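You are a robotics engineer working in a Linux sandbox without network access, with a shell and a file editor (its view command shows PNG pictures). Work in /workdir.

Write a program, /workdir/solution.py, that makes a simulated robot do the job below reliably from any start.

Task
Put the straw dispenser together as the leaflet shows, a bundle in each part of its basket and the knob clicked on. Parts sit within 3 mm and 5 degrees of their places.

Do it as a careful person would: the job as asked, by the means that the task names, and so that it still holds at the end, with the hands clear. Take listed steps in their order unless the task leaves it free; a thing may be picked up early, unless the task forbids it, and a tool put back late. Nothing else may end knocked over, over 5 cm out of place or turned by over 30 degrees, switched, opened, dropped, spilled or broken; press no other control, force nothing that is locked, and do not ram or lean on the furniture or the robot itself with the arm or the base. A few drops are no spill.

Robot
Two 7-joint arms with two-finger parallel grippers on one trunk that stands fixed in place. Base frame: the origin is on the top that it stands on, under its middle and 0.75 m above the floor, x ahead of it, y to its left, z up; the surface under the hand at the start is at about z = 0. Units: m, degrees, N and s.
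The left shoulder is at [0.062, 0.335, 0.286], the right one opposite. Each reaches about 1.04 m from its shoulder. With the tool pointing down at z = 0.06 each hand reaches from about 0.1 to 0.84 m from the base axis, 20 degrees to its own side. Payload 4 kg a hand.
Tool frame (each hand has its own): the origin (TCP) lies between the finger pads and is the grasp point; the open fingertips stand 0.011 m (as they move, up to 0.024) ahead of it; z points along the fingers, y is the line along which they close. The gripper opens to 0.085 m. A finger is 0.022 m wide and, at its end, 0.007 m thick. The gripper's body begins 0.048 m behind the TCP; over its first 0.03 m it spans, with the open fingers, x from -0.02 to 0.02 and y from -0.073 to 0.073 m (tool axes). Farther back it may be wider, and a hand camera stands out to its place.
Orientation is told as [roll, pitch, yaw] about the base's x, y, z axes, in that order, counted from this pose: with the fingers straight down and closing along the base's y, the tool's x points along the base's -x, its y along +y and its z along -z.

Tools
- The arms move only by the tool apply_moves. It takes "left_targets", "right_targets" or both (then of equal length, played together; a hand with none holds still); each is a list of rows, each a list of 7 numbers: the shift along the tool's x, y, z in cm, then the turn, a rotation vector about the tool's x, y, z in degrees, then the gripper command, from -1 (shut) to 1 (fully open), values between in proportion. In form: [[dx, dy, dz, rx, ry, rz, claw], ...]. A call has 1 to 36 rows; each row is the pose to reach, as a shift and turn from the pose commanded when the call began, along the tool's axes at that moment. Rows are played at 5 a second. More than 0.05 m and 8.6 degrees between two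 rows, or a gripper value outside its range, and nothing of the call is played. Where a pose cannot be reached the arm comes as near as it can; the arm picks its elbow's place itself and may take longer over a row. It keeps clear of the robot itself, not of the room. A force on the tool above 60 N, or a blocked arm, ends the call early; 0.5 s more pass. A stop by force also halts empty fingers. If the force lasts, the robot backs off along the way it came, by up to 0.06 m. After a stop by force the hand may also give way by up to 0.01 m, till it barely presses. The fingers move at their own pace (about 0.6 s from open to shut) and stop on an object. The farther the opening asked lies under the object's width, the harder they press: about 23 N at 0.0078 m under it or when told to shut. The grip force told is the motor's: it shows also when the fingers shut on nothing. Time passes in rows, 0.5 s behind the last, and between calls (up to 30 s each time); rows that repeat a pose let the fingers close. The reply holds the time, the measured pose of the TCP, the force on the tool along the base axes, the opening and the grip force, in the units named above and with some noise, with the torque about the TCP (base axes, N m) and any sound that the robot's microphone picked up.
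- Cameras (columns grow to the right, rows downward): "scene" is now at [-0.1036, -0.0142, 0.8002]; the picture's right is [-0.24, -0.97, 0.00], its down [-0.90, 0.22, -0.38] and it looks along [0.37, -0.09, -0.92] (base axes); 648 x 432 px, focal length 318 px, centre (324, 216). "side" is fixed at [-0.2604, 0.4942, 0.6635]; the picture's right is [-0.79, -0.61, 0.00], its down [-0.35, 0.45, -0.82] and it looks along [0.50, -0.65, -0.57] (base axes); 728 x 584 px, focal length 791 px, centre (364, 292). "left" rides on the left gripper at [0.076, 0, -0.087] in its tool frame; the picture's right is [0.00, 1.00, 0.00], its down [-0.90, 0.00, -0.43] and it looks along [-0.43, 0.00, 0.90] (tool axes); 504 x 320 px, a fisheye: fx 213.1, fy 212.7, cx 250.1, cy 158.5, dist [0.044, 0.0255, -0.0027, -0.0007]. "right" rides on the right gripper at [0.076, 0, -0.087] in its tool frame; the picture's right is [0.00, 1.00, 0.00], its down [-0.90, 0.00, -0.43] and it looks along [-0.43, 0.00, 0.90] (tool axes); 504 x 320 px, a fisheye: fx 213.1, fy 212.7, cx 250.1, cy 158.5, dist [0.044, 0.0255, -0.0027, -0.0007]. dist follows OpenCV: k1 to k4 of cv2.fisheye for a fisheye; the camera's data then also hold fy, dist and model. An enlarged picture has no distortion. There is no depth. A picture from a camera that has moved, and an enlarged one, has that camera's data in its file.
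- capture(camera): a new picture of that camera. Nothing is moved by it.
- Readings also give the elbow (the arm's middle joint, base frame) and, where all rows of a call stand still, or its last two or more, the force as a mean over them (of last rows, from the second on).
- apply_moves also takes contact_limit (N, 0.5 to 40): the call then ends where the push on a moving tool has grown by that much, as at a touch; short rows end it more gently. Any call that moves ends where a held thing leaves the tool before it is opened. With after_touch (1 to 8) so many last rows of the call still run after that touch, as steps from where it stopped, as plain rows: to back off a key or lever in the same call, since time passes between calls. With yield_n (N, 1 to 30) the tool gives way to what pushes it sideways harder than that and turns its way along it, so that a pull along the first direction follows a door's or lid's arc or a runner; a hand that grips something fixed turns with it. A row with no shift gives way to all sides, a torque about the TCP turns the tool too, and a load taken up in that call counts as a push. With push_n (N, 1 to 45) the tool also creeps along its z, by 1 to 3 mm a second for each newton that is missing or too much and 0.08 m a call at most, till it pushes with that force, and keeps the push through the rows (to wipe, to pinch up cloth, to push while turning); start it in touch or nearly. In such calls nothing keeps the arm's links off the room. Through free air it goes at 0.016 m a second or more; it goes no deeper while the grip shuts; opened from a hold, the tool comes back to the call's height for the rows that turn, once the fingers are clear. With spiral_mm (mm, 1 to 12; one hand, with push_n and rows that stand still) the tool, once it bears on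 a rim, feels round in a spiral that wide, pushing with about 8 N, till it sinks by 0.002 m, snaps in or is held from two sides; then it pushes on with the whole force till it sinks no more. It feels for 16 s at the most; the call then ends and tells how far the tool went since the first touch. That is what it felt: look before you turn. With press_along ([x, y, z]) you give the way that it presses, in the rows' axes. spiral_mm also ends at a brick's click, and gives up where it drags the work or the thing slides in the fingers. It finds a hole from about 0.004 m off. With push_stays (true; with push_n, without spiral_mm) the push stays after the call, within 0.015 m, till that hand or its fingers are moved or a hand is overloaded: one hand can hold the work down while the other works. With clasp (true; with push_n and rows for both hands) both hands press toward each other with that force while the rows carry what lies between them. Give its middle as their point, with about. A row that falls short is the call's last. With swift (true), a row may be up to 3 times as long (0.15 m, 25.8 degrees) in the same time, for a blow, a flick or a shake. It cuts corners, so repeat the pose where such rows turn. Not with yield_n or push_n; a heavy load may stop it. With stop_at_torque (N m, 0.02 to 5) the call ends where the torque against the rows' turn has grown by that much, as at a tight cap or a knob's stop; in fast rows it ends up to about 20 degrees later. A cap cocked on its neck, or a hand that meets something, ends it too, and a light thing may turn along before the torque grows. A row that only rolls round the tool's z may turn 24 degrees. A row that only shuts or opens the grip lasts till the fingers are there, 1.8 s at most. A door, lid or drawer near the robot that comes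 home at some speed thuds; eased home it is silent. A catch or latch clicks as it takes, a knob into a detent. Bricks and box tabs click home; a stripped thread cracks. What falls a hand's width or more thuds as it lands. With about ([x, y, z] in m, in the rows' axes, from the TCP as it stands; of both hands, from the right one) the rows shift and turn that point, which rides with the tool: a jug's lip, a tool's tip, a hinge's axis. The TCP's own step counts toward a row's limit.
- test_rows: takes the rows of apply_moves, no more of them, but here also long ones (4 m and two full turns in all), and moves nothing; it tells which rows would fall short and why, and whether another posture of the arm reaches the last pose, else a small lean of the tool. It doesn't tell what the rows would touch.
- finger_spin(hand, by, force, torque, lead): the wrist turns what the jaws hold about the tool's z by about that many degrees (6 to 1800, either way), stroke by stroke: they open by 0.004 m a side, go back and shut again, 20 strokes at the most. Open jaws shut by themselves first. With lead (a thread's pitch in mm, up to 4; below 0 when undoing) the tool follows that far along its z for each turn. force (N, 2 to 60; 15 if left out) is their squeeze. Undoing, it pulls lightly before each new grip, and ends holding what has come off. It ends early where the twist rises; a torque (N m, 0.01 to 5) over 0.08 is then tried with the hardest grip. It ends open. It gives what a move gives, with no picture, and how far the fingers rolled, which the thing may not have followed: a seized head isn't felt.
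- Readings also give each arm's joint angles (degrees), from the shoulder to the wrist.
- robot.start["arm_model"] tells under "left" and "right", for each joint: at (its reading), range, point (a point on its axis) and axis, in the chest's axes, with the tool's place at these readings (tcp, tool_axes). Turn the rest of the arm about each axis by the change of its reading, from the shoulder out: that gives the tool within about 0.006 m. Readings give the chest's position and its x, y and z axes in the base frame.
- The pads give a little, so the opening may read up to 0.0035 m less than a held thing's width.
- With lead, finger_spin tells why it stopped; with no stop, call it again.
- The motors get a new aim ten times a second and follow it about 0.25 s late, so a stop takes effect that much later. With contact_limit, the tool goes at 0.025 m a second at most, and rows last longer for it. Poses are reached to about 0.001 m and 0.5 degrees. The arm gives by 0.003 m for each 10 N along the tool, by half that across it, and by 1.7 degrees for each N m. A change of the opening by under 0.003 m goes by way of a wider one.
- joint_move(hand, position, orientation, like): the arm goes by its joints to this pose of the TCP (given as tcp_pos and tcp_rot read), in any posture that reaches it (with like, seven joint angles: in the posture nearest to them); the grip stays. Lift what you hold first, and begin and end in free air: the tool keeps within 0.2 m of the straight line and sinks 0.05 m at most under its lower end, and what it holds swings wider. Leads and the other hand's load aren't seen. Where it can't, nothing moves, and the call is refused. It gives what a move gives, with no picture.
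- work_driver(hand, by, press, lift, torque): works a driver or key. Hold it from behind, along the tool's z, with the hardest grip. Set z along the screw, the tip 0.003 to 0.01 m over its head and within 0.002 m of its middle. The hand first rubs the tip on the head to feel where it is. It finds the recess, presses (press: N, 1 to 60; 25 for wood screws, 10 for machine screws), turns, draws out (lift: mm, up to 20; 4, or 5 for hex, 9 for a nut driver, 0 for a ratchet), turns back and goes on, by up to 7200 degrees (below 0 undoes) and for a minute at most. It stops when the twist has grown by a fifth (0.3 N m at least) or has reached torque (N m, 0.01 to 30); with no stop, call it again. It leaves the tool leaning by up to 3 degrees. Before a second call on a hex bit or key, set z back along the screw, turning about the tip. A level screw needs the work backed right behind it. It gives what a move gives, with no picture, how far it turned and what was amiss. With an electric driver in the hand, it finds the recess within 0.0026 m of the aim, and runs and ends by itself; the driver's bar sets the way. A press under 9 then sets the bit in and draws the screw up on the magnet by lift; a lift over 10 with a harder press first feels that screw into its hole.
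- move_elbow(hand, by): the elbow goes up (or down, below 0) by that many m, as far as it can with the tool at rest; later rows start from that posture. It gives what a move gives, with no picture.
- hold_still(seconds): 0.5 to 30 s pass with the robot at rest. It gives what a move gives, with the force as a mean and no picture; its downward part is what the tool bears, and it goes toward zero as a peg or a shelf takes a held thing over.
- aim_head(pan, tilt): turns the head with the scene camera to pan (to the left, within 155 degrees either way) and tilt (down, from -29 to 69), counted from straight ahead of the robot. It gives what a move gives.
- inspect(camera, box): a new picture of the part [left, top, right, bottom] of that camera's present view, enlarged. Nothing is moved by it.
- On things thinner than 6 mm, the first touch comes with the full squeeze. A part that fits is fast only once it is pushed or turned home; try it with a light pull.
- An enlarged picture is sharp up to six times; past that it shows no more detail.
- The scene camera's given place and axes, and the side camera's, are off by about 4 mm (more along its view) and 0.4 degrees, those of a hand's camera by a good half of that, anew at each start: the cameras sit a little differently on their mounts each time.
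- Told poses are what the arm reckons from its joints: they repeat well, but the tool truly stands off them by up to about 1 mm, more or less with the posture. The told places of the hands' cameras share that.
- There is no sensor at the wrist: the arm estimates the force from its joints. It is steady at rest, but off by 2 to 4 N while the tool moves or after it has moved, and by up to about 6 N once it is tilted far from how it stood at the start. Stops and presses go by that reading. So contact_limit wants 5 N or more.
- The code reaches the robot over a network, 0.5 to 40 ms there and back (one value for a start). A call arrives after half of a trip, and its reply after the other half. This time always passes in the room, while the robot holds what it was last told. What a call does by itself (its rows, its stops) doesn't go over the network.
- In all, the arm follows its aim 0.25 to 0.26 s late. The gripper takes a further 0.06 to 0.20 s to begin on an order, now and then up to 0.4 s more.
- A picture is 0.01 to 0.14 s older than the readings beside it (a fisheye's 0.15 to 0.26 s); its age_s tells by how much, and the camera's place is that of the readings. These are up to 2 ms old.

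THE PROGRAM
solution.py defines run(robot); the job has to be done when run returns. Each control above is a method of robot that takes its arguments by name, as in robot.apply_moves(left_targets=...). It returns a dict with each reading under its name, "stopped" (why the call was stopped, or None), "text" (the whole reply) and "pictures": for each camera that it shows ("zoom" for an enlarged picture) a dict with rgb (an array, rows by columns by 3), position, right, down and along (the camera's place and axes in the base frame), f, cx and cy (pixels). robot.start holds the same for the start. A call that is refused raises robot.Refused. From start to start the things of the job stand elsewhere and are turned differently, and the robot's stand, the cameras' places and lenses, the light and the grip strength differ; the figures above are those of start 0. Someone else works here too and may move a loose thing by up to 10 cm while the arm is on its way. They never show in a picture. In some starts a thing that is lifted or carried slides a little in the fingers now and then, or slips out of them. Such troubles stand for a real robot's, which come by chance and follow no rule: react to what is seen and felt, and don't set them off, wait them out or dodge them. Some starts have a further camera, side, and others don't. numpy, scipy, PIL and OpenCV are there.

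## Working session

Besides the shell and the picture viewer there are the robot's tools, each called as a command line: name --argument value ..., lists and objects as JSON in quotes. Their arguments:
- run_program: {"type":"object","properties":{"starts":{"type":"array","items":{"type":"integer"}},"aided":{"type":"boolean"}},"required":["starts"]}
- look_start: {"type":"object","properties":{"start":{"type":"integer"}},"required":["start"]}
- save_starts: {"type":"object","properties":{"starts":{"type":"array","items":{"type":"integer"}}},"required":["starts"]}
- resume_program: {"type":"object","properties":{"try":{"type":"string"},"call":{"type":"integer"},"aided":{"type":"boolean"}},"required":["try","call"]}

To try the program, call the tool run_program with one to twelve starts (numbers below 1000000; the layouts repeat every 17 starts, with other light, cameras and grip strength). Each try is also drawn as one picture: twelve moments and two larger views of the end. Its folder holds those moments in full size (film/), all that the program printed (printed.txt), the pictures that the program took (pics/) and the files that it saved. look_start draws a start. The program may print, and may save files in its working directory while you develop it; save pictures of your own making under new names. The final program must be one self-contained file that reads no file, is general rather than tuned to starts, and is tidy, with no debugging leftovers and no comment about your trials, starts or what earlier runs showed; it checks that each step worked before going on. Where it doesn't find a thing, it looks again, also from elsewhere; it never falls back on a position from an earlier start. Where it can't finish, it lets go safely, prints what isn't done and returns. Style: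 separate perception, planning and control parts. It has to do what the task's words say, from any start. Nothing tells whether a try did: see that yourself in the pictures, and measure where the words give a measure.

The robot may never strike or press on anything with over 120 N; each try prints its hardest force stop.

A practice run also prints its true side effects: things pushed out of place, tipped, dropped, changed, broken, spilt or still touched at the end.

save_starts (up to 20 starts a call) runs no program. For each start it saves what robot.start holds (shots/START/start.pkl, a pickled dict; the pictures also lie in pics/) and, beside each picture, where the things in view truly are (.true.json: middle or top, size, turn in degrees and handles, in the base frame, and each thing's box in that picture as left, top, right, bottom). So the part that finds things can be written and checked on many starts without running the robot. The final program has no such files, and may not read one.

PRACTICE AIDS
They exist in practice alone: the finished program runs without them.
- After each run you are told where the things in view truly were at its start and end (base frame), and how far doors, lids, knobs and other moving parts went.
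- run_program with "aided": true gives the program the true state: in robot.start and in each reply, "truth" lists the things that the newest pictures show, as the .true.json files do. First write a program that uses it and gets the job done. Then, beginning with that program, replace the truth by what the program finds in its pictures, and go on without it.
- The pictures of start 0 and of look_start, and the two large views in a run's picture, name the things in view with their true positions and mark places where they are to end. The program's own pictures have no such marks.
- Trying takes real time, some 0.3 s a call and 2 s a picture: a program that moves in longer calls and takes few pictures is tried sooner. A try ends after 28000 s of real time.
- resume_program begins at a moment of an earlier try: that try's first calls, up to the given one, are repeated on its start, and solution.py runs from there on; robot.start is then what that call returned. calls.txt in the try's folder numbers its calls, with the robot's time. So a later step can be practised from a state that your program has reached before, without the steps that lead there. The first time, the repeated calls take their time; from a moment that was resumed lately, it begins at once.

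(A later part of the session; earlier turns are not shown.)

run_program --starts '[35,36,37,38,39,41,43,44,45,46,48,49]' --aided true

```text
start 35: the program ran to its end; ended at 689 s after 442 calls; force stops 0; side effects: none; picture: runs/022_start35/film.png
truly, at the start (base frame, m): dispenser foot middle [0.302, -0.241, 0.011], turned 129.0 degrees; clear straw jar middle [0.245, 0.013, 0.067], turned -99.0 degrees; lift basket middle [0.238, -0.107, 0.076], turned 49.0 degrees; straw bundle middle [0.358, 0.165, 0.059], turned -90.0 degrees; straw bundle middle [0.358, 0.113, 0.059], turned -90.0 degrees; straw bundle middle [0.358, 0.061, 0.059], turned -90.0 degrees; domed lid middle [0.108, 0.146, 0.011], turned -166.0 degrees; lift knob middle [0.447, 0.155, 0.012], turned -149.0 degrees; standing paper napkin middle [0.349, -0.44, 0.09], its own corners [[0.348, -0.408, 0.04], [0.353, -0.472, 0.04], [0.355, -0.482, 0.138], [0.342, -0.398, 0.138]], 8% lying open; straw dispenser leaflet middle [0.521, -0.13, 0.133], turned -91.0 degrees; full napkin box middle [0.35, -0.44, 0.035], turned -82.0 degrees; straw board middle [0.31, 0.065, 0.02], turned -90.0 degrees; boxed napkin stack middle [0.35, -0.44, 0.022]; salt shaker middle [0.57, -0.4, 0.044], turned -90.0 degrees; full napkin box base middle [0.35, -0.44, 0.007], turned -82.0 degrees; pepper shaker middle [0.58, -0.47, 0.044], turned -90.0 degrees
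truly, at the end (base frame, m): dispenser foot middle [0.302, -0.241, 0.011], turned 129.0 degrees; clear straw jar middle [0.301, -0.242, 0.067], turned -99.0 degrees; lift basket middle [0.301, -0.243, 0.088], turned 49.0 degrees; straw bundle middle [0.311, -0.251, 0.066], turned -155.0 degrees; straw bundle middle [0.305, -0.23, 0.066], turned 15.0 degrees; straw bundle middle [0.289, -0.248, 0.066], turned -150.0 degrees; domed lid middle [0.301, -0.242, 0.131], turned 135.0 degrees; lift knob middle [0.301, -0.243, 0.164], turned -178.0 degrees; standing paper napkin middle [0.349, -0.44, 0.09], its own corners [[0.348, -0.408, 0.04], [0.353, -0.472, 0.04], [0.355, -0.482, 0.138], [0.342, -0.398, 0.138]], 8% lying open; napkin wrapper middle [0.288, 0.538, 0.019]; napkin stack middle [0.285, 0.546, 0.017]; full napkin box middle [0.35, -0.44, 0.035], turned -82.0 degrees; boxed napkin stack middle [0.35, -0.44, 0.022]; open paper napkin middle [0.34, -0.68, 0.001], its own corners [[0.243, -0.568, 0.0], [0.228, -0.777, 0.0], [0.437, -0.792, 0.0], [0.452, -0.583, 0.0]], 100% lying open; full napkin box base middle [0.35, -0.44, 0.007], turned -82.0 degrees; spray bottle trigger middle [0.602, -0.795, 0.225], turned to -0.0 degrees (shut 0.0, open 20.0)
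truly, parts that move: spray bottle trigger turns from 0 (shut) to 20 (open) degrees: -0 at the start, -0 to -0 on the way, -0 at the end
bundle 2: the bundle 2 slipped out of the fingers.
knob: the fingers closed to 0 mm, which is not its width.
The dispenser is together.

start 36: the program ran to its end; ended at 553 s after 352 calls; force stops 0; side effects: none; picture: runs/022_start36/film.png
truly, at the start (base frame, m): dispenser foot middle [0.192, -0.181, 0.011], turned -33.0 degrees; clear straw jar middle [0.359, -0.061, 0.059], turned 48.0 degrees; lift basket middle [0.267, 0.118, 0.084], turned 31.0 degrees; straw bundle middle [0.358, 0.265, 0.059], turned -90.0 degrees; straw bundle middle [0.358, 0.213, 0.059], turned -90.0 degrees; straw bundle middle [0.358, 0.161, 0.059], turned -90.0 degrees; domed lid middle [0.077, 0.21, 0.011], turned 134.0 degrees; lift knob middle [0.327, 0.343, 0.012], turned -144.0 degrees; straw dispenser leaflet middle [0.577, 0.007, 0.133], turned -100.0 degrees; napkin box base middle [0.487, 0.366, 0.007], turned -96.0 degrees; napkin box middle [0.641, 0.326, 0.03], turned -102.0 degrees; standing paper napkin middle [0.349, -0.34, 0.09], its own corners [[0.348, -0.308, 0.04], [0.353, -0.372, 0.04], [0.355, -0.382, 0.138], [0.342, -0.298, 0.138]], 8% lying open; salt shaker middle [0.57, -0.3, 0.044], turned -90.0 degrees; full napkin box middle [0.35, -0.34, 0.035], turned -82.0 degrees; straw board middle [0.31, 0.165, 0.02], turned -90.0 degrees; boxed napkin stack middle [0.35, -0.34, 0.022]
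truly, at the end (base frame, m): dispenser foot middle [0.192, -0.181, 0.011], turned -33.0 degrees; clear straw jar middle [0.192, -0.18, 0.067], turned 34.0 degrees; lift basket middle [0.192, -0.181, 0.088], turned 2.0 degrees; straw bundle middle [0.182, -0.174, 0.066], turned 163.0 degrees; straw bundle middle [0.191, -0.193, 0.066], turned -79.0 degrees; straw bundle middle [0.203, -0.173, 0.066], turned -125.0 degrees; domed lid middle [0.193, -0.181, 0.131], turned 134.0 degrees; lift knob middle [0.192, -0.181, 0.164], turned -100.0 degrees; standing paper napkin middle [0.349, -0.34, 0.09], its own corners [[0.348, -0.308, 0.04], [0.353, -0.372, 0.04], [0.355, -0.382, 0.138], [0.342, -0.298, 0.138]], 8% lying open; napkin wrapper middle [0.288, 0.638, 0.019]; napkin stack middle [0.285, 0.646, 0.017]; spray bottle trigger middle [0.603, -0.694, 0.225], turned to -0.0 degrees (shut 0.0, open 20.0); open paper napkin middle [0.34, -0.58, 0.001], its own corners [[0.243, -0.468, 0.0], [0.228, -0.677, 0.0], [0.437, -0.692, 0.0], [0.452, -0.483, 0.0]], 100% lying open; full napkin box middle [0.35, -0.34, 0.035], turned -82.0 degrees
truly, parts that move: spray bottle trigger turns from 0 (shut) to 20 (open) degrees: -0 at the start, -0 to -0 on the way, -0 at the end
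The dispenser is together.

start 37: the program ran to its end; ended at 565 s after 358 calls; force stops 0; side effects: none; picture: runs/022_start37/film.png
truly, at the start (base frame, m): dispenser foot middle [0.36, -0.186, 0.011], turned 122.0 degrees; clear straw jar middle [0.286, 0.369, 0.059], turned 18.0 degrees; lift basket middle [0.159, 0.271, 0.076], turned 97.0 degrees; straw bundle middle [0.378, 0.261, 0.059], turned -90.0 degrees; straw bundle middle [0.378, 0.209, 0.059], turned -90.0 degrees; straw bundle middle [0.377, 0.157, 0.059], turned -90.0 degrees; domed lid middle [0.089, 0.051, 0.011], turned -93.0 degrees; lift knob middle [0.435, 0.052, 0.012], turned 98.0 degrees; straw board middle [0.329, 0.161, 0.02], turned -90.0 degrees; straw dispenser leaflet middle [0.555, 0.021, 0.133], turned -90.0 degrees; napkin box base middle [0.484, 0.404, 0.007], turned -104.0 degrees; standing paper napkin middle [0.349, -0.34, 0.09], its own corners [[0.348, -0.308, 0.04], [0.353, -0.372, 0.04], [0.355, -0.382, 0.138], [0.342, -0.298, 0.138]], 8% lying open; salt shaker middle [0.57, -0.3, 0.044], turned -90.0 degrees; napkin box middle [0.631, 0.343, 0.03], turned -110.0 degrees; full napkin box middle [0.35, -0.34, 0.035], turned -82.0 degrees; boxed napkin stack middle [0.35, -0.34, 0.022]
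truly, at the end (base frame, m): dispenser foot middle [0.36, -0.186, 0.011], turned 122.0 degrees; clear straw jar middle [0.36, -0.187, 0.067], turned -56.0 degrees; lift basket middle [0.36, -0.187, 0.088], turned 36.0 degrees; straw bundle middle [0.366, -0.175, 0.066], turned -121.0 degrees; straw bundle middle [0.368, -0.197, 0.066], turned -120.0 degrees; straw bundle middle [0.347, -0.188, 0.066], turned -166.0 degrees; domed lid middle [0.36, -0.187, 0.131], turned -152.0 degrees; lift knob middle [0.36, -0.187, 0.164], turned 25.0 degrees; standing paper napkin middle [0.349, -0.34, 0.09], its own corners [[0.348, -0.308, 0.04], [0.353, -0.372, 0.04], [0.355, -0.382, 0.138], [0.342, -0.298, 0.138]], 8% lying open; napkin wrapper middle [0.288, 0.638, 0.019]; open paper napkin middle [0.34, -0.58, 0.001], its own corners [[0.243, -0.468, 0.0], [0.228, -0.677, 0.0], [0.437, -0.692, 0.0], [0.452, -0.483, 0.0]], 100% lying open; napkin stack middle [0.285, 0.646, 0.017]; spray bottle trigger middle [0.602, -0.695, 0.225], turned to -0.0 degrees (shut 0.0, open 20.0); full napkin box middle [0.35, -0.34, 0.035], turned -82.0 degrees
truly, parts that move: spray bottle trigger turns from 0 (shut) to 20 (open) degrees: -0 at the start, -0 to -0 on the way, -0 at the end
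The dispenser is together.

start 38: the program ran to its end; ended at 685 s after 454 calls; force stops 0; side effects: none; picture: runs/022_start38/film.png
truly, at the start (base frame, m): dispenser foot middle [0.276, -0.185, 0.011], turned 168.0 degrees; clear straw jar middle [0.39, -0.113, 0.059], turned 91.0 degrees; lift basket middle [0.296, 0.126, 0.084], turned -146.0 degrees; straw bundle middle [0.357, 0.242, 0.059], turned -90.0 degrees; straw bundle middle [0.358, 0.19, 0.059], turned -90.0 degrees; straw bundle middle [0.358, 0.138, 0.059], turned -90.0 degrees; domed lid middle [0.164, 0.317, 0.011], turned -169.0 degrees; lift knob middle [0.225, 0.217, 0.02], turned 28.0 degrees; straw dispenser leaflet middle [0.55, 0.0, 0.133], turned -90.0 degrees; napkin box base middle [0.503, 0.34, 0.007], turned -94.0 degrees; napkin box middle [0.658, 0.304, 0.03], turned -101.0 degrees; standing paper napkin middle [0.349, -0.34, 0.09], its own corners [[0.348, -0.308, 0.04], [0.353, -0.372, 0.04], [0.355, -0.382, 0.138], [0.342, -0.298, 0.138]], 8% lying open; straw board middle [0.31, 0.142, 0.02], turned -90.0 degrees; full napkin box middle [0.35, -0.34, 0.035], turned -82.0 degrees; boxed napkin stack middle [0.35, -0.34, 0.022]; salt shaker middle [0.57, -0.3, 0.044], turned -90.0 degrees
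truly, at the end (base frame, m): dispenser foot middle [0.276, -0.185, 0.011], turned 168.0 degrees; clear straw jar middle [0.276, -0.186, 0.067], turned 75.0 degrees; lift basket middle [0.276, -0.186, 0.088], turned -175.0 degrees; straw bundle middle [0.266, -0.194, 0.066], turned -105.0 degrees; straw bundle middle [0.286, -0.192, 0.066], turned -105.0 degrees; straw bundle middle [0.274, -0.172, 0.066], turned -75.0 degrees; domed lid middle [0.276, -0.186, 0.131], turned 85.0 degrees; lift knob middle [0.276, -0.186, 0.164], turned -19.0 degrees; standing paper napkin middle [0.349, -0.34, 0.09], its own corners [[0.348, -0.308, 0.04], [0.353, -0.372, 0.04], [0.355, -0.382, 0.138], [0.342, -0.298, 0.138]], 8% lying open; napkin wrapper middle [0.288, 0.638, 0.019]; napkin stack middle [0.285, 0.646, 0.017]; open paper napkin middle [0.34, -0.58, 0.001], its own corners [[0.243, -0.468, 0.0], [0.228, -0.677, 0.0], [0.437, -0.692, 0.0], [0.452, -0.483, 0.0]], 100% lying open; spray bottle trigger middle [0.603, -0.694, 0.225], turned to -0.0 degrees (shut 0.0, open 20.0); full napkin box middle [0.35, -0.34, 0.035], turned -82.0 degrees
truly, parts that move: spray bottle trigger turns from 0 (shut) to 20 (open) degrees: -0 at the start, -0 to -0 on the way, -0 at the end
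lid: the lid slipped out of the fingers.
lid: the lid slipped out of the fingers.
The dispenser is together.

start 39: the program ran to its end; ended at 558 s after 365 calls; force stops 0; side effects: none; picture: runs/022_start39/film.png
truly, at the start (base frame, m): dispenser foot middle [0.261, -0.241, 0.011], turned -179.0 degrees; clear straw jar middle [0.229, 0.353, 0.059], turned -127.0 degrees; lift basket middle [0.301, -0.101, 0.076], turned -170.0 degrees; straw bundle middle [0.308, 0.215, 0.059], turned -90.0 degrees; straw bundle middle [0.308, 0.163, 0.059], turned -90.0 degrees; straw bundle middle [0.308, 0.111, 0.059], turned -90.0 degrees; domed lid middle [0.404, 0.249, 0.011], turned 104.0 degrees; lift knob middle [0.179, -0.053, 0.012], turned -82.0 degrees; salt shaker middle [0.52, -0.35, 0.044], turned -90.0 degrees; straw dispenser leaflet middle [0.491, -0.044, 0.133], turned -91.0 degrees; pepper shaker middle [0.53, -0.42, 0.044], turned -90.0 degrees; standing paper napkin middle [0.299, -0.39, 0.09], its own corners [[0.298, -0.358, 0.04], [0.303, -0.422, 0.04], [0.305, -0.432, 0.138], [0.292, -0.348, 0.138]], 8% lying open; full napkin box middle [0.3, -0.39, 0.035], turned -82.0 degrees; straw board middle [0.26, 0.115, 0.02], turned -90.0 degrees; boxed napkin stack middle [0.3, -0.39, 0.022]; full napkin box base middle [0.3, -0.39, 0.007], turned -82.0 degrees
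truly, at the end (base frame, m): dispenser foot middle [0.261, -0.241, 0.011], turned -179.0 degrees; clear straw jar middle [0.262, -0.241, 0.067], turned -111.0 degrees; lift basket middle [0.261, -0.242, 0.088], turned 175.0 degrees; straw bundle middle [0.262, -0.228, 0.066], turned -75.0 degrees; straw bundle middle [0.251, -0.247, 0.066], turned -46.0 degrees; straw bundle middle [0.271, -0.249, 0.066], turned -168.0 degrees; domed lid middle [0.261, -0.241, 0.131], turned 74.0 degrees; lift knob middle [0.261, -0.242, 0.164], turned -82.0 degrees; standing paper napkin middle [0.299, -0.39, 0.09], its own corners [[0.298, -0.358, 0.04], [0.303, -0.422, 0.04], [0.305, -0.432, 0.138], [0.292, -0.348, 0.138]], 8% lying open; spray bottle trigger middle [0.552, -0.745, 0.225], turned to -0.0 degrees (shut 0.0, open 20.0); napkin wrapper middle [0.238, 0.588, 0.019]; napkin stack middle [0.235, 0.596, 0.017]; open paper napkin middle [0.29, -0.63, 0.001], its own corners [[0.193, -0.518, 0.0], [0.178, -0.727, 0.0], [0.387, -0.742, 0.0], [0.402, -0.533, 0.0]], 100% lying open; full napkin box middle [0.3, -0.39, 0.035], turned -82.0 degrees; boxed napkin stack middle [0.3, -0.39, 0.022]; napkin box base middle [0.428, 0.383, 0.007], turned -118.0 degrees
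truly, parts that move: spray bottle trigger turns from 0 (shut) to 20 (open) degrees: -0 at the start, -0 to -0 on the way, -0 at the end
The dispenser is together.

start 41: the program ran to its end; ended at 510 s after 338 calls; force stops 0; side effects: none; picture: runs/022_start41/film.png
truly, at the start (base frame, m): dispenser foot middle [0.29, -0.215, 0.011], turned -160.0 degrees; clear straw jar middle [0.301, 0.287, 0.063], turned -7.0 degrees; lift basket middle [0.291, -0.093, 0.076], turned 0.0 degrees; straw bundle middle [0.307, 0.22, 0.059], turned -95.0 degrees; straw bundle middle [0.302, 0.168, 0.059], turned -95.0 degrees; straw bundle middle [0.298, 0.117, 0.059], turned -95.0 degrees; domed lid middle [0.214, 0.196, 0.019], turned 7.0 degrees; lift knob middle [0.365, 0.197, 0.012], turned 90.0 degrees; straw dispenser leaflet middle [0.502, -0.024, 0.133], turned -90.0 degrees; salt shaker middle [0.52, -0.35, 0.044], turned -90.0 degrees; pepper shaker middle [0.53, -0.42, 0.044], turned -90.0 degrees; standing paper napkin middle [0.299, -0.39, 0.09], its own corners [[0.298, -0.358, 0.04], [0.303, -0.422, 0.04], [0.305, -0.432, 0.138], [0.292, -0.348, 0.138]], 8% lying open; straw board middle [0.25, 0.125, 0.02], turned -95.0 degrees; full napkin box middle [0.3, -0.39, 0.035], turned -82.0 degrees; napkin box middle [0.591, 0.293, 0.03], turned -115.0 degrees; boxed napkin stack middle [0.3, -0.39, 0.022]
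truly, at the end (base frame, m): dispenser foot middle [0.29, -0.215, 0.011], turned -160.0 degrees; clear straw jar middle [0.29, -0.216, 0.067], turned -94.0 degrees; lift basket middle [0.29, -0.216, 0.088], turned 2.0 degrees; straw bundle middle [0.3, -0.209, 0.066], turned -106.0 degrees; straw bundle middle [0.289, -0.229, 0.066], turned 21.0 degrees; straw bundle middle [0.278, -0.209, 0.066], turned -159.0 degrees; domed lid middle [0.29, -0.216, 0.131], turned -42.0 degrees; lift knob middle [0.29, -0.216, 0.164], turned 60.0 degrees; standing paper napkin middle [0.299, -0.39, 0.09], its own corners [[0.298, -0.358, 0.04], [0.303, -0.422, 0.04], [0.305, -0.432, 0.138], [0.292, -0.348, 0.138]], 8% lying open; spray bottle trigger middle [0.552, -0.745, 0.225], turned to -0.0 degrees (shut 0.0, open 20.0); napkin wrapper middle [0.238, 0.588, 0.019]; napkin stack middle [0.235, 0.596, 0.017]; open paper napkin middle [0.29, -0.63, 0.001], its own corners [[0.193, -0.518, 0.0], [0.178, -0.727, 0.0], [0.387, -0.742, 0.0], [0.402, -0.533, 0.0]], 100% lying open; full napkin box middle [0.3, -0.39, 0.035], turned -82.0 degrees; boxed napkin stack middle [0.3, -0.39, 0.022]; spray bottle middle [0.54, -0.71, 0.135], turned 110.0 degrees
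truly, parts that move: spray bottle trigger turns from 0 (shut) to 20 (open) degrees: -0 at the start, -0 to -0 on the way, -0 at the end
The dispenser is together.

start 43: the program ran to its end; ended at 595 s after 407 calls; force stops 0; side effects: none; picture: runs/022_start43/film.png
truly, at the start (base frame, m): dispenser foot middle [0.308, -0.122, 0.011], turned 92.0 degrees; clear straw jar middle [0.282, 0.242, 0.067], turned 44.0 degrees; lift basket middle [0.337, 0.353, 0.076], turned -109.0 degrees; straw bundle middle [0.358, 0.265, 0.059], turned -90.0 degrees; straw bundle middle [0.358, 0.213, 0.059], turned -90.0 degrees; straw bundle middle [0.358, 0.161, 0.059], turned -90.0 degrees; domed lid middle [0.356, -0.019, 0.011], turned -2.0 degrees; lift knob middle [0.214, -0.121, 0.012], turned 157.0 degrees; straw dispenser leaflet middle [0.532, 0.029, 0.133], turned -86.0 degrees; napkin box base middle [0.498, 0.389, 0.007], turned -97.0 degrees; standing paper napkin middle [0.349, -0.34, 0.09], its own corners [[0.348, -0.308, 0.04], [0.353, -0.372, 0.04], [0.355, -0.382, 0.138], [0.342, -0.298, 0.138]], 8% lying open; salt shaker middle [0.57, -0.3, 0.044], turned -90.0 degrees; straw board middle [0.31, 0.165, 0.02], turned -90.0 degrees; napkin box middle [0.651, 0.346, 0.03], turned -103.0 degrees; full napkin box middle [0.35, -0.34, 0.035], turned -82.0 degrees; boxed napkin stack middle [0.35, -0.34, 0.022]
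truly, at the end (base frame, m): dispenser foot middle [0.308, -0.122, 0.011], turned 92.0 degrees; clear straw jar middle [0.308, -0.121, 0.067], turned 12.0 degrees; lift basket middle [0.308, -0.121, 0.088], turned -166.0 degrees; straw bundle middle [0.32, -0.124, 0.066], turned -150.0 degrees; straw bundle middle [0.305, -0.108, 0.066], turned 30.0 degrees; straw bundle middle [0.298, -0.13, 0.066], turned -120.0 degrees; domed lid middle [0.308, -0.121, 0.131], turned -21.0 degrees; lift knob middle [0.308, -0.121, 0.164], turned 169.0 degrees; standing paper napkin middle [0.349, -0.34, 0.09], its own corners [[0.348, -0.308, 0.04], [0.353, -0.372, 0.04], [0.355, -0.382, 0.138], [0.342, -0.298, 0.138]], 8% lying open; napkin wrapper middle [0.288, 0.638, 0.019]; open paper napkin middle [0.34, -0.58, 0.001], its own corners [[0.243, -0.468, 0.0], [0.228, -0.677, 0.0], [0.437, -0.692, 0.0], [0.452, -0.483, 0.0]], 100% lying open; napkin stack middle [0.285, 0.646, 0.017]; spray bottle trigger middle [0.602, -0.695, 0.225], turned to -0.0 degrees (shut 0.0, open 20.0); full napkin box middle [0.35, -0.34, 0.035], turned -82.0 degrees
truly, parts that move: spray bottle trigger turns from 0 (shut) to 20 (open) degrees: -0 at the start, -0 to -0 on the way, -0 at the end
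lid: the lid slipped out of the fingers.
The dispenser is together.

start 44: the program ran to its end; ended at 592 s after 400 calls; force stops 0; side effects: none; picture: runs/022_start44/film.png
truly, at the start (base frame, m): dispenser foot middle [0.233, -0.095, 0.011], turned 150.0 degrees; clear straw jar middle [0.323, -0.22, 0.059], turned 17.0 degrees; lift basket middle [0.288, 0.046, 0.084], turned -79.0 degrees; straw bundle middle [0.358, 0.265, 0.059], turned -90.0 degrees; straw bundle middle [0.358, 0.213, 0.059], turned -90.0 degrees; straw bundle middle [0.358, 0.161, 0.059], turned -90.0 degrees; domed lid middle [0.352, -0.041, 0.011], turned -171.0 degrees; lift knob middle [0.325, 0.342, 0.012], turned 159.0 degrees; straw dispenser leaflet middle [0.521, -0.029, 0.133], turned -91.0 degrees; standing paper napkin middle [0.349, -0.34, 0.09], its own corners [[0.348, -0.308, 0.04], [0.353, -0.372, 0.04], [0.355, -0.382, 0.138], [0.342, -0.298, 0.138]], 8% lying open; straw board middle [0.31, 0.165, 0.02], turned -90.0 degrees; full napkin box middle [0.35, -0.34, 0.035], turned -82.0 degrees; salt shaker middle [0.57, -0.3, 0.044], turned -90.0 degrees; boxed napkin stack middle [0.35, -0.34, 0.022]; full napkin box base middle [0.35, -0.34, 0.007], turned -82.0 degrees; pepper shaker middle [0.58, -0.37, 0.044], turned -90.0 degrees
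truly, at the end (base frame, m): dispenser foot middle [0.233, -0.095, 0.011], turned 150.0 degrees; clear straw jar middle [0.234, -0.096, 0.067], turned 17.0 degrees; lift basket middle [0.234, -0.096, 0.088], turned -76.0 degrees; straw bundle middle [0.222, -0.098, 0.066], turned -165.0 degrees; straw bundle middle [0.243, -0.105, 0.066], turned -118.0 degrees; straw bundle middle [0.239, -0.085, 0.066], turned -91.0 degrees; domed lid middle [0.234, -0.096, 0.131], turned 175.0 degrees; lift knob middle [0.234, -0.096, 0.164], turned 177.0 degrees; standing paper napkin middle [0.349, -0.34, 0.09], its own corners [[0.348, -0.308, 0.04], [0.353, -0.372, 0.04], [0.355, -0.382, 0.138], [0.342, -0.298, 0.138]], 8% lying open; napkin wrapper middle [0.288, 0.638, 0.019]; open paper napkin middle [0.34, -0.58, 0.001], its own corners [[0.243, -0.468, 0.0], [0.228, -0.677, 0.0], [0.437, -0.692, 0.0], [0.452, -0.483, 0.0]], 100% lying open; spray bottle trigger middle [0.603, -0.694, 0.225], turned to -0.0 degrees (shut 0.0, open 20.0); napkin stack middle [0.285, 0.646, 0.017]; full napkin box middle [0.35, -0.34, 0.035], turned -82.0 degrees; napkin box base middle [0.463, 0.418, 0.007], turned -103.0 degrees
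truly, parts that move: spray bottle trigger turns from 0 (shut) to 20 (open) degrees: -0 at the start, -0 to -0 on the way, -0 at the end
basket: the basket slipped out of the fingers.
The dispenser is together.

start 45: the program ran to its end; ended at 565 s after 355 calls; force stops 0; side effects: none; picture: runs/022_start45/film.png
truly, at the start (base frame, m): dispenser foot middle [0.207, -0.29, 0.011], turned -174.0 degrees; clear straw jar middle [0.075, 0.108, 0.059], turned 114.0 degrees; lift basket middle [0.099, -0.157, 0.076], turned 83.0 degrees; straw bundle middle [0.308, 0.165, 0.059], turned -90.0 degrees; straw bundle middle [0.308, 0.113, 0.059], turned -90.0 degrees; straw bundle middle [0.308, 0.061, 0.059], turned -90.0 degrees; domed lid middle [0.328, -0.129, 0.011], turned -57.0 degrees; lift knob middle [0.246, 0.057, 0.02], turned -23.0 degrees; straw dispenser leaflet middle [0.5, -0.1, 0.133], turned -90.0 degrees; standing paper napkin middle [0.299, -0.44, 0.09], its own corners [[0.298, -0.408, 0.04], [0.303, -0.472, 0.04], [0.305, -0.482, 0.138], [0.292, -0.398, 0.138]], 8% lying open; full napkin box middle [0.3, -0.44, 0.035], turned -82.0 degrees; pepper shaker middle [0.53, -0.47, 0.044], turned -90.0 degrees; salt shaker middle [0.52, -0.4, 0.044], turned -90.0 degrees; boxed napkin stack middle [0.3, -0.44, 0.022]; straw board middle [0.26, 0.065, 0.02], turned -90.0 degrees; full napkin box base middle [0.3, -0.44, 0.007], turned -82.0 degrees
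truly, at the end (base frame, m): dispenser foot middle [0.207, -0.29, 0.011], turned -174.0 degrees; clear straw jar middle [0.207, -0.29, 0.067], turned 175.0 degrees; lift basket middle [0.207, -0.291, 0.088], turned 115.0 degrees; straw bundle middle [0.219, -0.286, 0.066], turned -20.0 degrees; straw bundle middle [0.198, -0.283, 0.066], turned -24.0 degrees; straw bundle middle [0.207, -0.303, 0.066], turned -43.0 degrees; domed lid middle [0.208, -0.29, 0.131], turned -42.0 degrees; lift knob middle [0.207, -0.291, 0.164], turned -39.0 degrees; standing paper napkin middle [0.299, -0.44, 0.09], its own corners [[0.298, -0.408, 0.04], [0.303, -0.472, 0.04], [0.305, -0.482, 0.138], [0.292, -0.398, 0.138]], 8% lying open; napkin wrapper middle [0.238, 0.538, 0.019]; full napkin box middle [0.3, -0.44, 0.035], turned -82.0 degrees; napkin stack middle [0.235, 0.546, 0.017]; boxed napkin stack middle [0.3, -0.44, 0.022]; spray bottle trigger middle [0.552, -0.795, 0.225], turned to -0.0 degrees (shut 0.0, open 20.0); open paper napkin middle [0.29, -0.68, 0.001], its own corners [[0.193, -0.568, 0.0], [0.178, -0.777, 0.0], [0.387, -0.792, 0.0], [0.402, -0.583, 0.0]], 100% lying open; full napkin box base middle [0.3, -0.44, 0.007], turned -82.0 degrees
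truly, parts that move: spray bottle trigger turns from 0 (shut) to 20 (open) degrees: -0 at the start, -0 to -0 on the way, -0 at the end
The dispenser is together.

start 46: the program ran to its end; ended at 538 s after 352 calls; force stops 0; side effects: none; picture: runs/022_start46/film.png
truly, at the start (base frame, m): dispenser foot middle [0.207, -0.071, 0.011], turned 176.0 degrees; clear straw jar middle [0.334, -0.091, 0.059], turned -25.0 degrees; lift basket middle [0.071, 0.086, 0.076], turned -128.0 degrees; straw bundle middle [0.376, 0.262, 0.059], turned -93.0 degrees; straw bundle middle [0.374, 0.21, 0.059], turned -93.0 degrees; straw bundle middle [0.371, 0.158, 0.059], turned -93.0 degrees; domed lid middle [0.373, 0.042, 0.019], turned 6.0 degrees; lift knob middle [0.205, 0.058, 0.013], turned 26.0 degrees; napkin box base middle [0.489, 0.404, 0.007], turned -98.0 degrees; napkin box middle [0.641, 0.358, 0.03], turned -105.0 degrees; straw dispenser leaflet middle [0.541, 0.033, 0.133], turned -88.0 degrees; standing paper napkin middle [0.349, -0.34, 0.09], its own corners [[0.348, -0.308, 0.04], [0.353, -0.372, 0.04], [0.355, -0.382, 0.138], [0.342, -0.298, 0.138]], 8% lying open; salt shaker middle [0.57, -0.3, 0.044], turned -90.0 degrees; full napkin box middle [0.35, -0.34, 0.035], turned -82.0 degrees; boxed napkin stack middle [0.35, -0.34, 0.022]; straw board middle [0.324, 0.164, 0.02], turned -93.0 degrees
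truly, at the end (base frame, m): dispenser foot middle [0.207, -0.071, 0.011], turned 176.0 degrees; clear straw jar middle [0.207, -0.071, 0.067], turned -42.0 degrees; lift basket middle [0.207, -0.07, 0.088], turned -159.0 degrees; straw bundle middle [0.198, -0.081, 0.066], turned -140.0 degrees; straw bundle middle [0.202, -0.059, 0.066], turned 34.0 degrees; straw bundle middle [0.22, -0.072, 0.066], turned -131.0 degrees; domed lid middle [0.207, -0.071, 0.131], turned 22.0 degrees; lift knob middle [0.207, -0.07, 0.164], turned 139.0 degrees; standing paper napkin middle [0.349, -0.34, 0.09], its own corners [[0.348, -0.308, 0.04], [0.353, -0.372, 0.04], [0.355, -0.382, 0.138], [0.342, -0.298, 0.138]], 8% lying open; napkin wrapper middle [0.288, 0.638, 0.019]; open paper napkin middle [0.34, -0.58, 0.001], its own corners [[0.243, -0.468, 0.0], [0.228, -0.677, 0.0], [0.437, -0.692, 0.0], [0.452, -0.483, 0.0]], 100% lying open; spray bottle trigger middle [0.602, -0.695, 0.225], turned to -0.0 degrees (shut 0.0, open 20.0); napkin stack middle [0.285, 0.646, 0.017]; full napkin box middle [0.35, -0.34, 0.035], turned -82.0 degrees
truly, parts that move: spray bottle trigger turns from 0 (shut) to 20 (open) degrees: -0 at the start, -0 to -0 on the way, -0 at the end
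The dispenser is together.

start 48: the program ran to its end; ended at 643 s after 414 calls; force stops 0; side effects: none; picture: runs/022_start48/film.png
truly, at the start (base frame, m): dispenser foot middle [0.318, -0.154, 0.011], turned 131.0 degrees; clear straw jar middle [0.349, 0.004, 0.063], turned 64.0 degrees; lift basket middle [0.174, 0.214, 0.076], turned 70.0 degrees; straw bundle middle [0.358, 0.265, 0.059], turned -90.0 degrees; straw bundle middle [0.358, 0.213, 0.059], turned -90.0 degrees; straw bundle middle [0.358, 0.161, 0.059], turned -90.0 degrees; domed lid middle [0.247, -0.027, 0.011], turned 49.0 degrees; lift knob middle [0.267, 0.047, 0.02], turned -99.0 degrees; straw dispenser leaflet middle [0.569, 0.033, 0.133], turned -96.0 degrees; straw board middle [0.31, 0.165, 0.02], turned -90.0 degrees; standing paper napkin middle [0.349, -0.34, 0.09], its own corners [[0.348, -0.308, 0.04], [0.353, -0.372, 0.04], [0.355, -0.382, 0.138], [0.342, -0.298, 0.138]], 8% lying open; salt shaker middle [0.57, -0.3, 0.044], turned -90.0 degrees; full napkin box middle [0.35, -0.34, 0.035], turned -82.0 degrees; napkin box base middle [0.451, 0.409, 0.007], turned -92.0 degrees; boxed napkin stack middle [0.35, -0.34, 0.022]; napkin box middle [0.606, 0.378, 0.03], turned -99.0 degrees
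truly, at the end (base frame, m): dispenser foot middle [0.318, -0.154, 0.011], turned 131.0 degrees; clear straw jar middle [0.317, -0.155, 0.067], turned 64.0 degrees; lift basket middle [0.317, -0.155, 0.088], turned 22.0 degrees; straw bundle middle [0.321, -0.167, 0.066], turned -114.0 degrees; straw bundle middle [0.306, -0.153, 0.066], turned -118.0 degrees; straw bundle middle [0.325, -0.145, 0.066], turned -119.0 degrees; domed lid middle [0.317, -0.155, 0.131], turned 45.0 degrees; lift knob middle [0.317, -0.155, 0.164], turned -129.0 degrees; standing paper napkin middle [0.349, -0.34, 0.09], its own corners [[0.348, -0.308, 0.04], [0.353, -0.372, 0.04], [0.355, -0.382, 0.138], [0.342, -0.298, 0.138]], 8% lying open; napkin wrapper middle [0.288, 0.638, 0.019]; open paper napkin middle [0.34, -0.58, 0.001], its own corners [[0.243, -0.468, 0.0], [0.228, -0.677, 0.0], [0.437, -0.692, 0.0], [0.452, -0.483, 0.0]], 100% lying open; spray bottle trigger middle [0.602, -0.695, 0.225], turned to -0.0 degrees (shut 0.0, open 20.0); napkin stack middle [0.285, 0.646, 0.017]; napkin box base middle [0.451, 0.409, 0.007], turned -92.0 degrees; full napkin box middle [0.35, -0.34, 0.035], turned -82.0 degrees
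truly, parts that move: spray bottle trigger turns from 0 (shut) to 20 (open) degrees: -0 at the start, -0 to -0 on the way, -0 at the end
bundle 3: the bundle 3 slipped out of the fingers.
The dispenser is together.

start 49: the program ran to its end; ended at 570 s after 353 calls; force stops 0; side effects: none; picture: runs/022_start49/film.png
truly, at the start (base frame, m): dispenser foot middle [0.241, -0.272, 0.011], turned 142.0 degrees; clear straw jar middle [0.159, -0.119, 0.059], turned -3.0 degrees; lift basket middle [0.306, 0.228, 0.079], turned -91.0 degrees; straw bundle middle [0.3, 0.163, 0.059], turned -95.0 degrees; straw bundle middle [0.295, 0.112, 0.059], turned -95.0 degrees; straw bundle middle [0.29, 0.06, 0.059], turned -95.0 degrees; domed lid middle [0.19, -0.029, 0.019], turned 119.0 degrees; lift knob middle [0.335, -0.138, 0.012], turned 145.0 degrees; straw dispenser leaflet middle [0.513, -0.101, 0.133], turned -93.0 degrees; standing paper napkin middle [0.299, -0.44, 0.09], its own corners [[0.298, -0.408, 0.04], [0.303, -0.472, 0.04], [0.305, -0.482, 0.138], [0.292, -0.398, 0.138]], 8% lying open; straw board middle [0.243, 0.068, 0.02], turned -95.0 degrees; napkin box middle [0.557, 0.29, 0.03], turned -104.0 degrees; full napkin box middle [0.3, -0.44, 0.035], turned -82.0 degrees; napkin box base middle [0.404, 0.333, 0.007], turned -97.0 degrees; salt shaker middle [0.52, -0.4, 0.044], turned -90.0 degrees; boxed napkin stack middle [0.3, -0.44, 0.022]
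truly, at the end (base frame, m): dispenser foot middle [0.241, -0.272, 0.011], turned 142.0 degrees; clear straw jar middle [0.241, -0.273, 0.067], turned -3.0 degrees; lift basket middle [0.241, -0.273, 0.088], turned -175.0 degrees; straw bundle middle [0.231, -0.282, 0.066], turned -101.0 degrees; straw bundle middle [0.252, -0.276, 0.066], turned -157.0 degrees; straw bundle middle [0.241, -0.262, 0.066], turned -38.0 degrees; domed lid middle [0.242, -0.273, 0.131], turned 119.0 degrees; lift knob middle [0.241, -0.273, 0.164], turned 130.0 degrees; standing paper napkin middle [0.299, -0.44, 0.09], its own corners [[0.298, -0.408, 0.04], [0.303, -0.472, 0.04], [0.305, -0.482, 0.138], [0.292, -0.398, 0.138]], 8% lying open; napkin wrapper middle [0.238, 0.538, 0.019]; full napkin box middle [0.3, -0.44, 0.035], turned -82.0 degrees; napkin stack middle [0.235, 0.546, 0.017]; boxed napkin stack middle [0.3, -0.44, 0.022]; spray bottle trigger middle [0.553, -0.794, 0.225], turned to -0.0 degrees (shut 0.0, open 20.0); open paper napkin middle [0.29, -0.68, 0.001], its own corners [[0.193, -0.568, 0.0], [0.178, -0.777, 0.0], [0.387, -0.792, 0.0], [0.402, -0.583, 0.0]], 100% lying open; full napkin box base middle [0.3, -0.44, 0.007], turned -82.0 degrees
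truly, parts that move: spray bottle trigger turns from 0 (shut) to 20 (open) degrees: -0 at the start, -0 to -0 on the way, -0 at the end
The dispenser is together.
```

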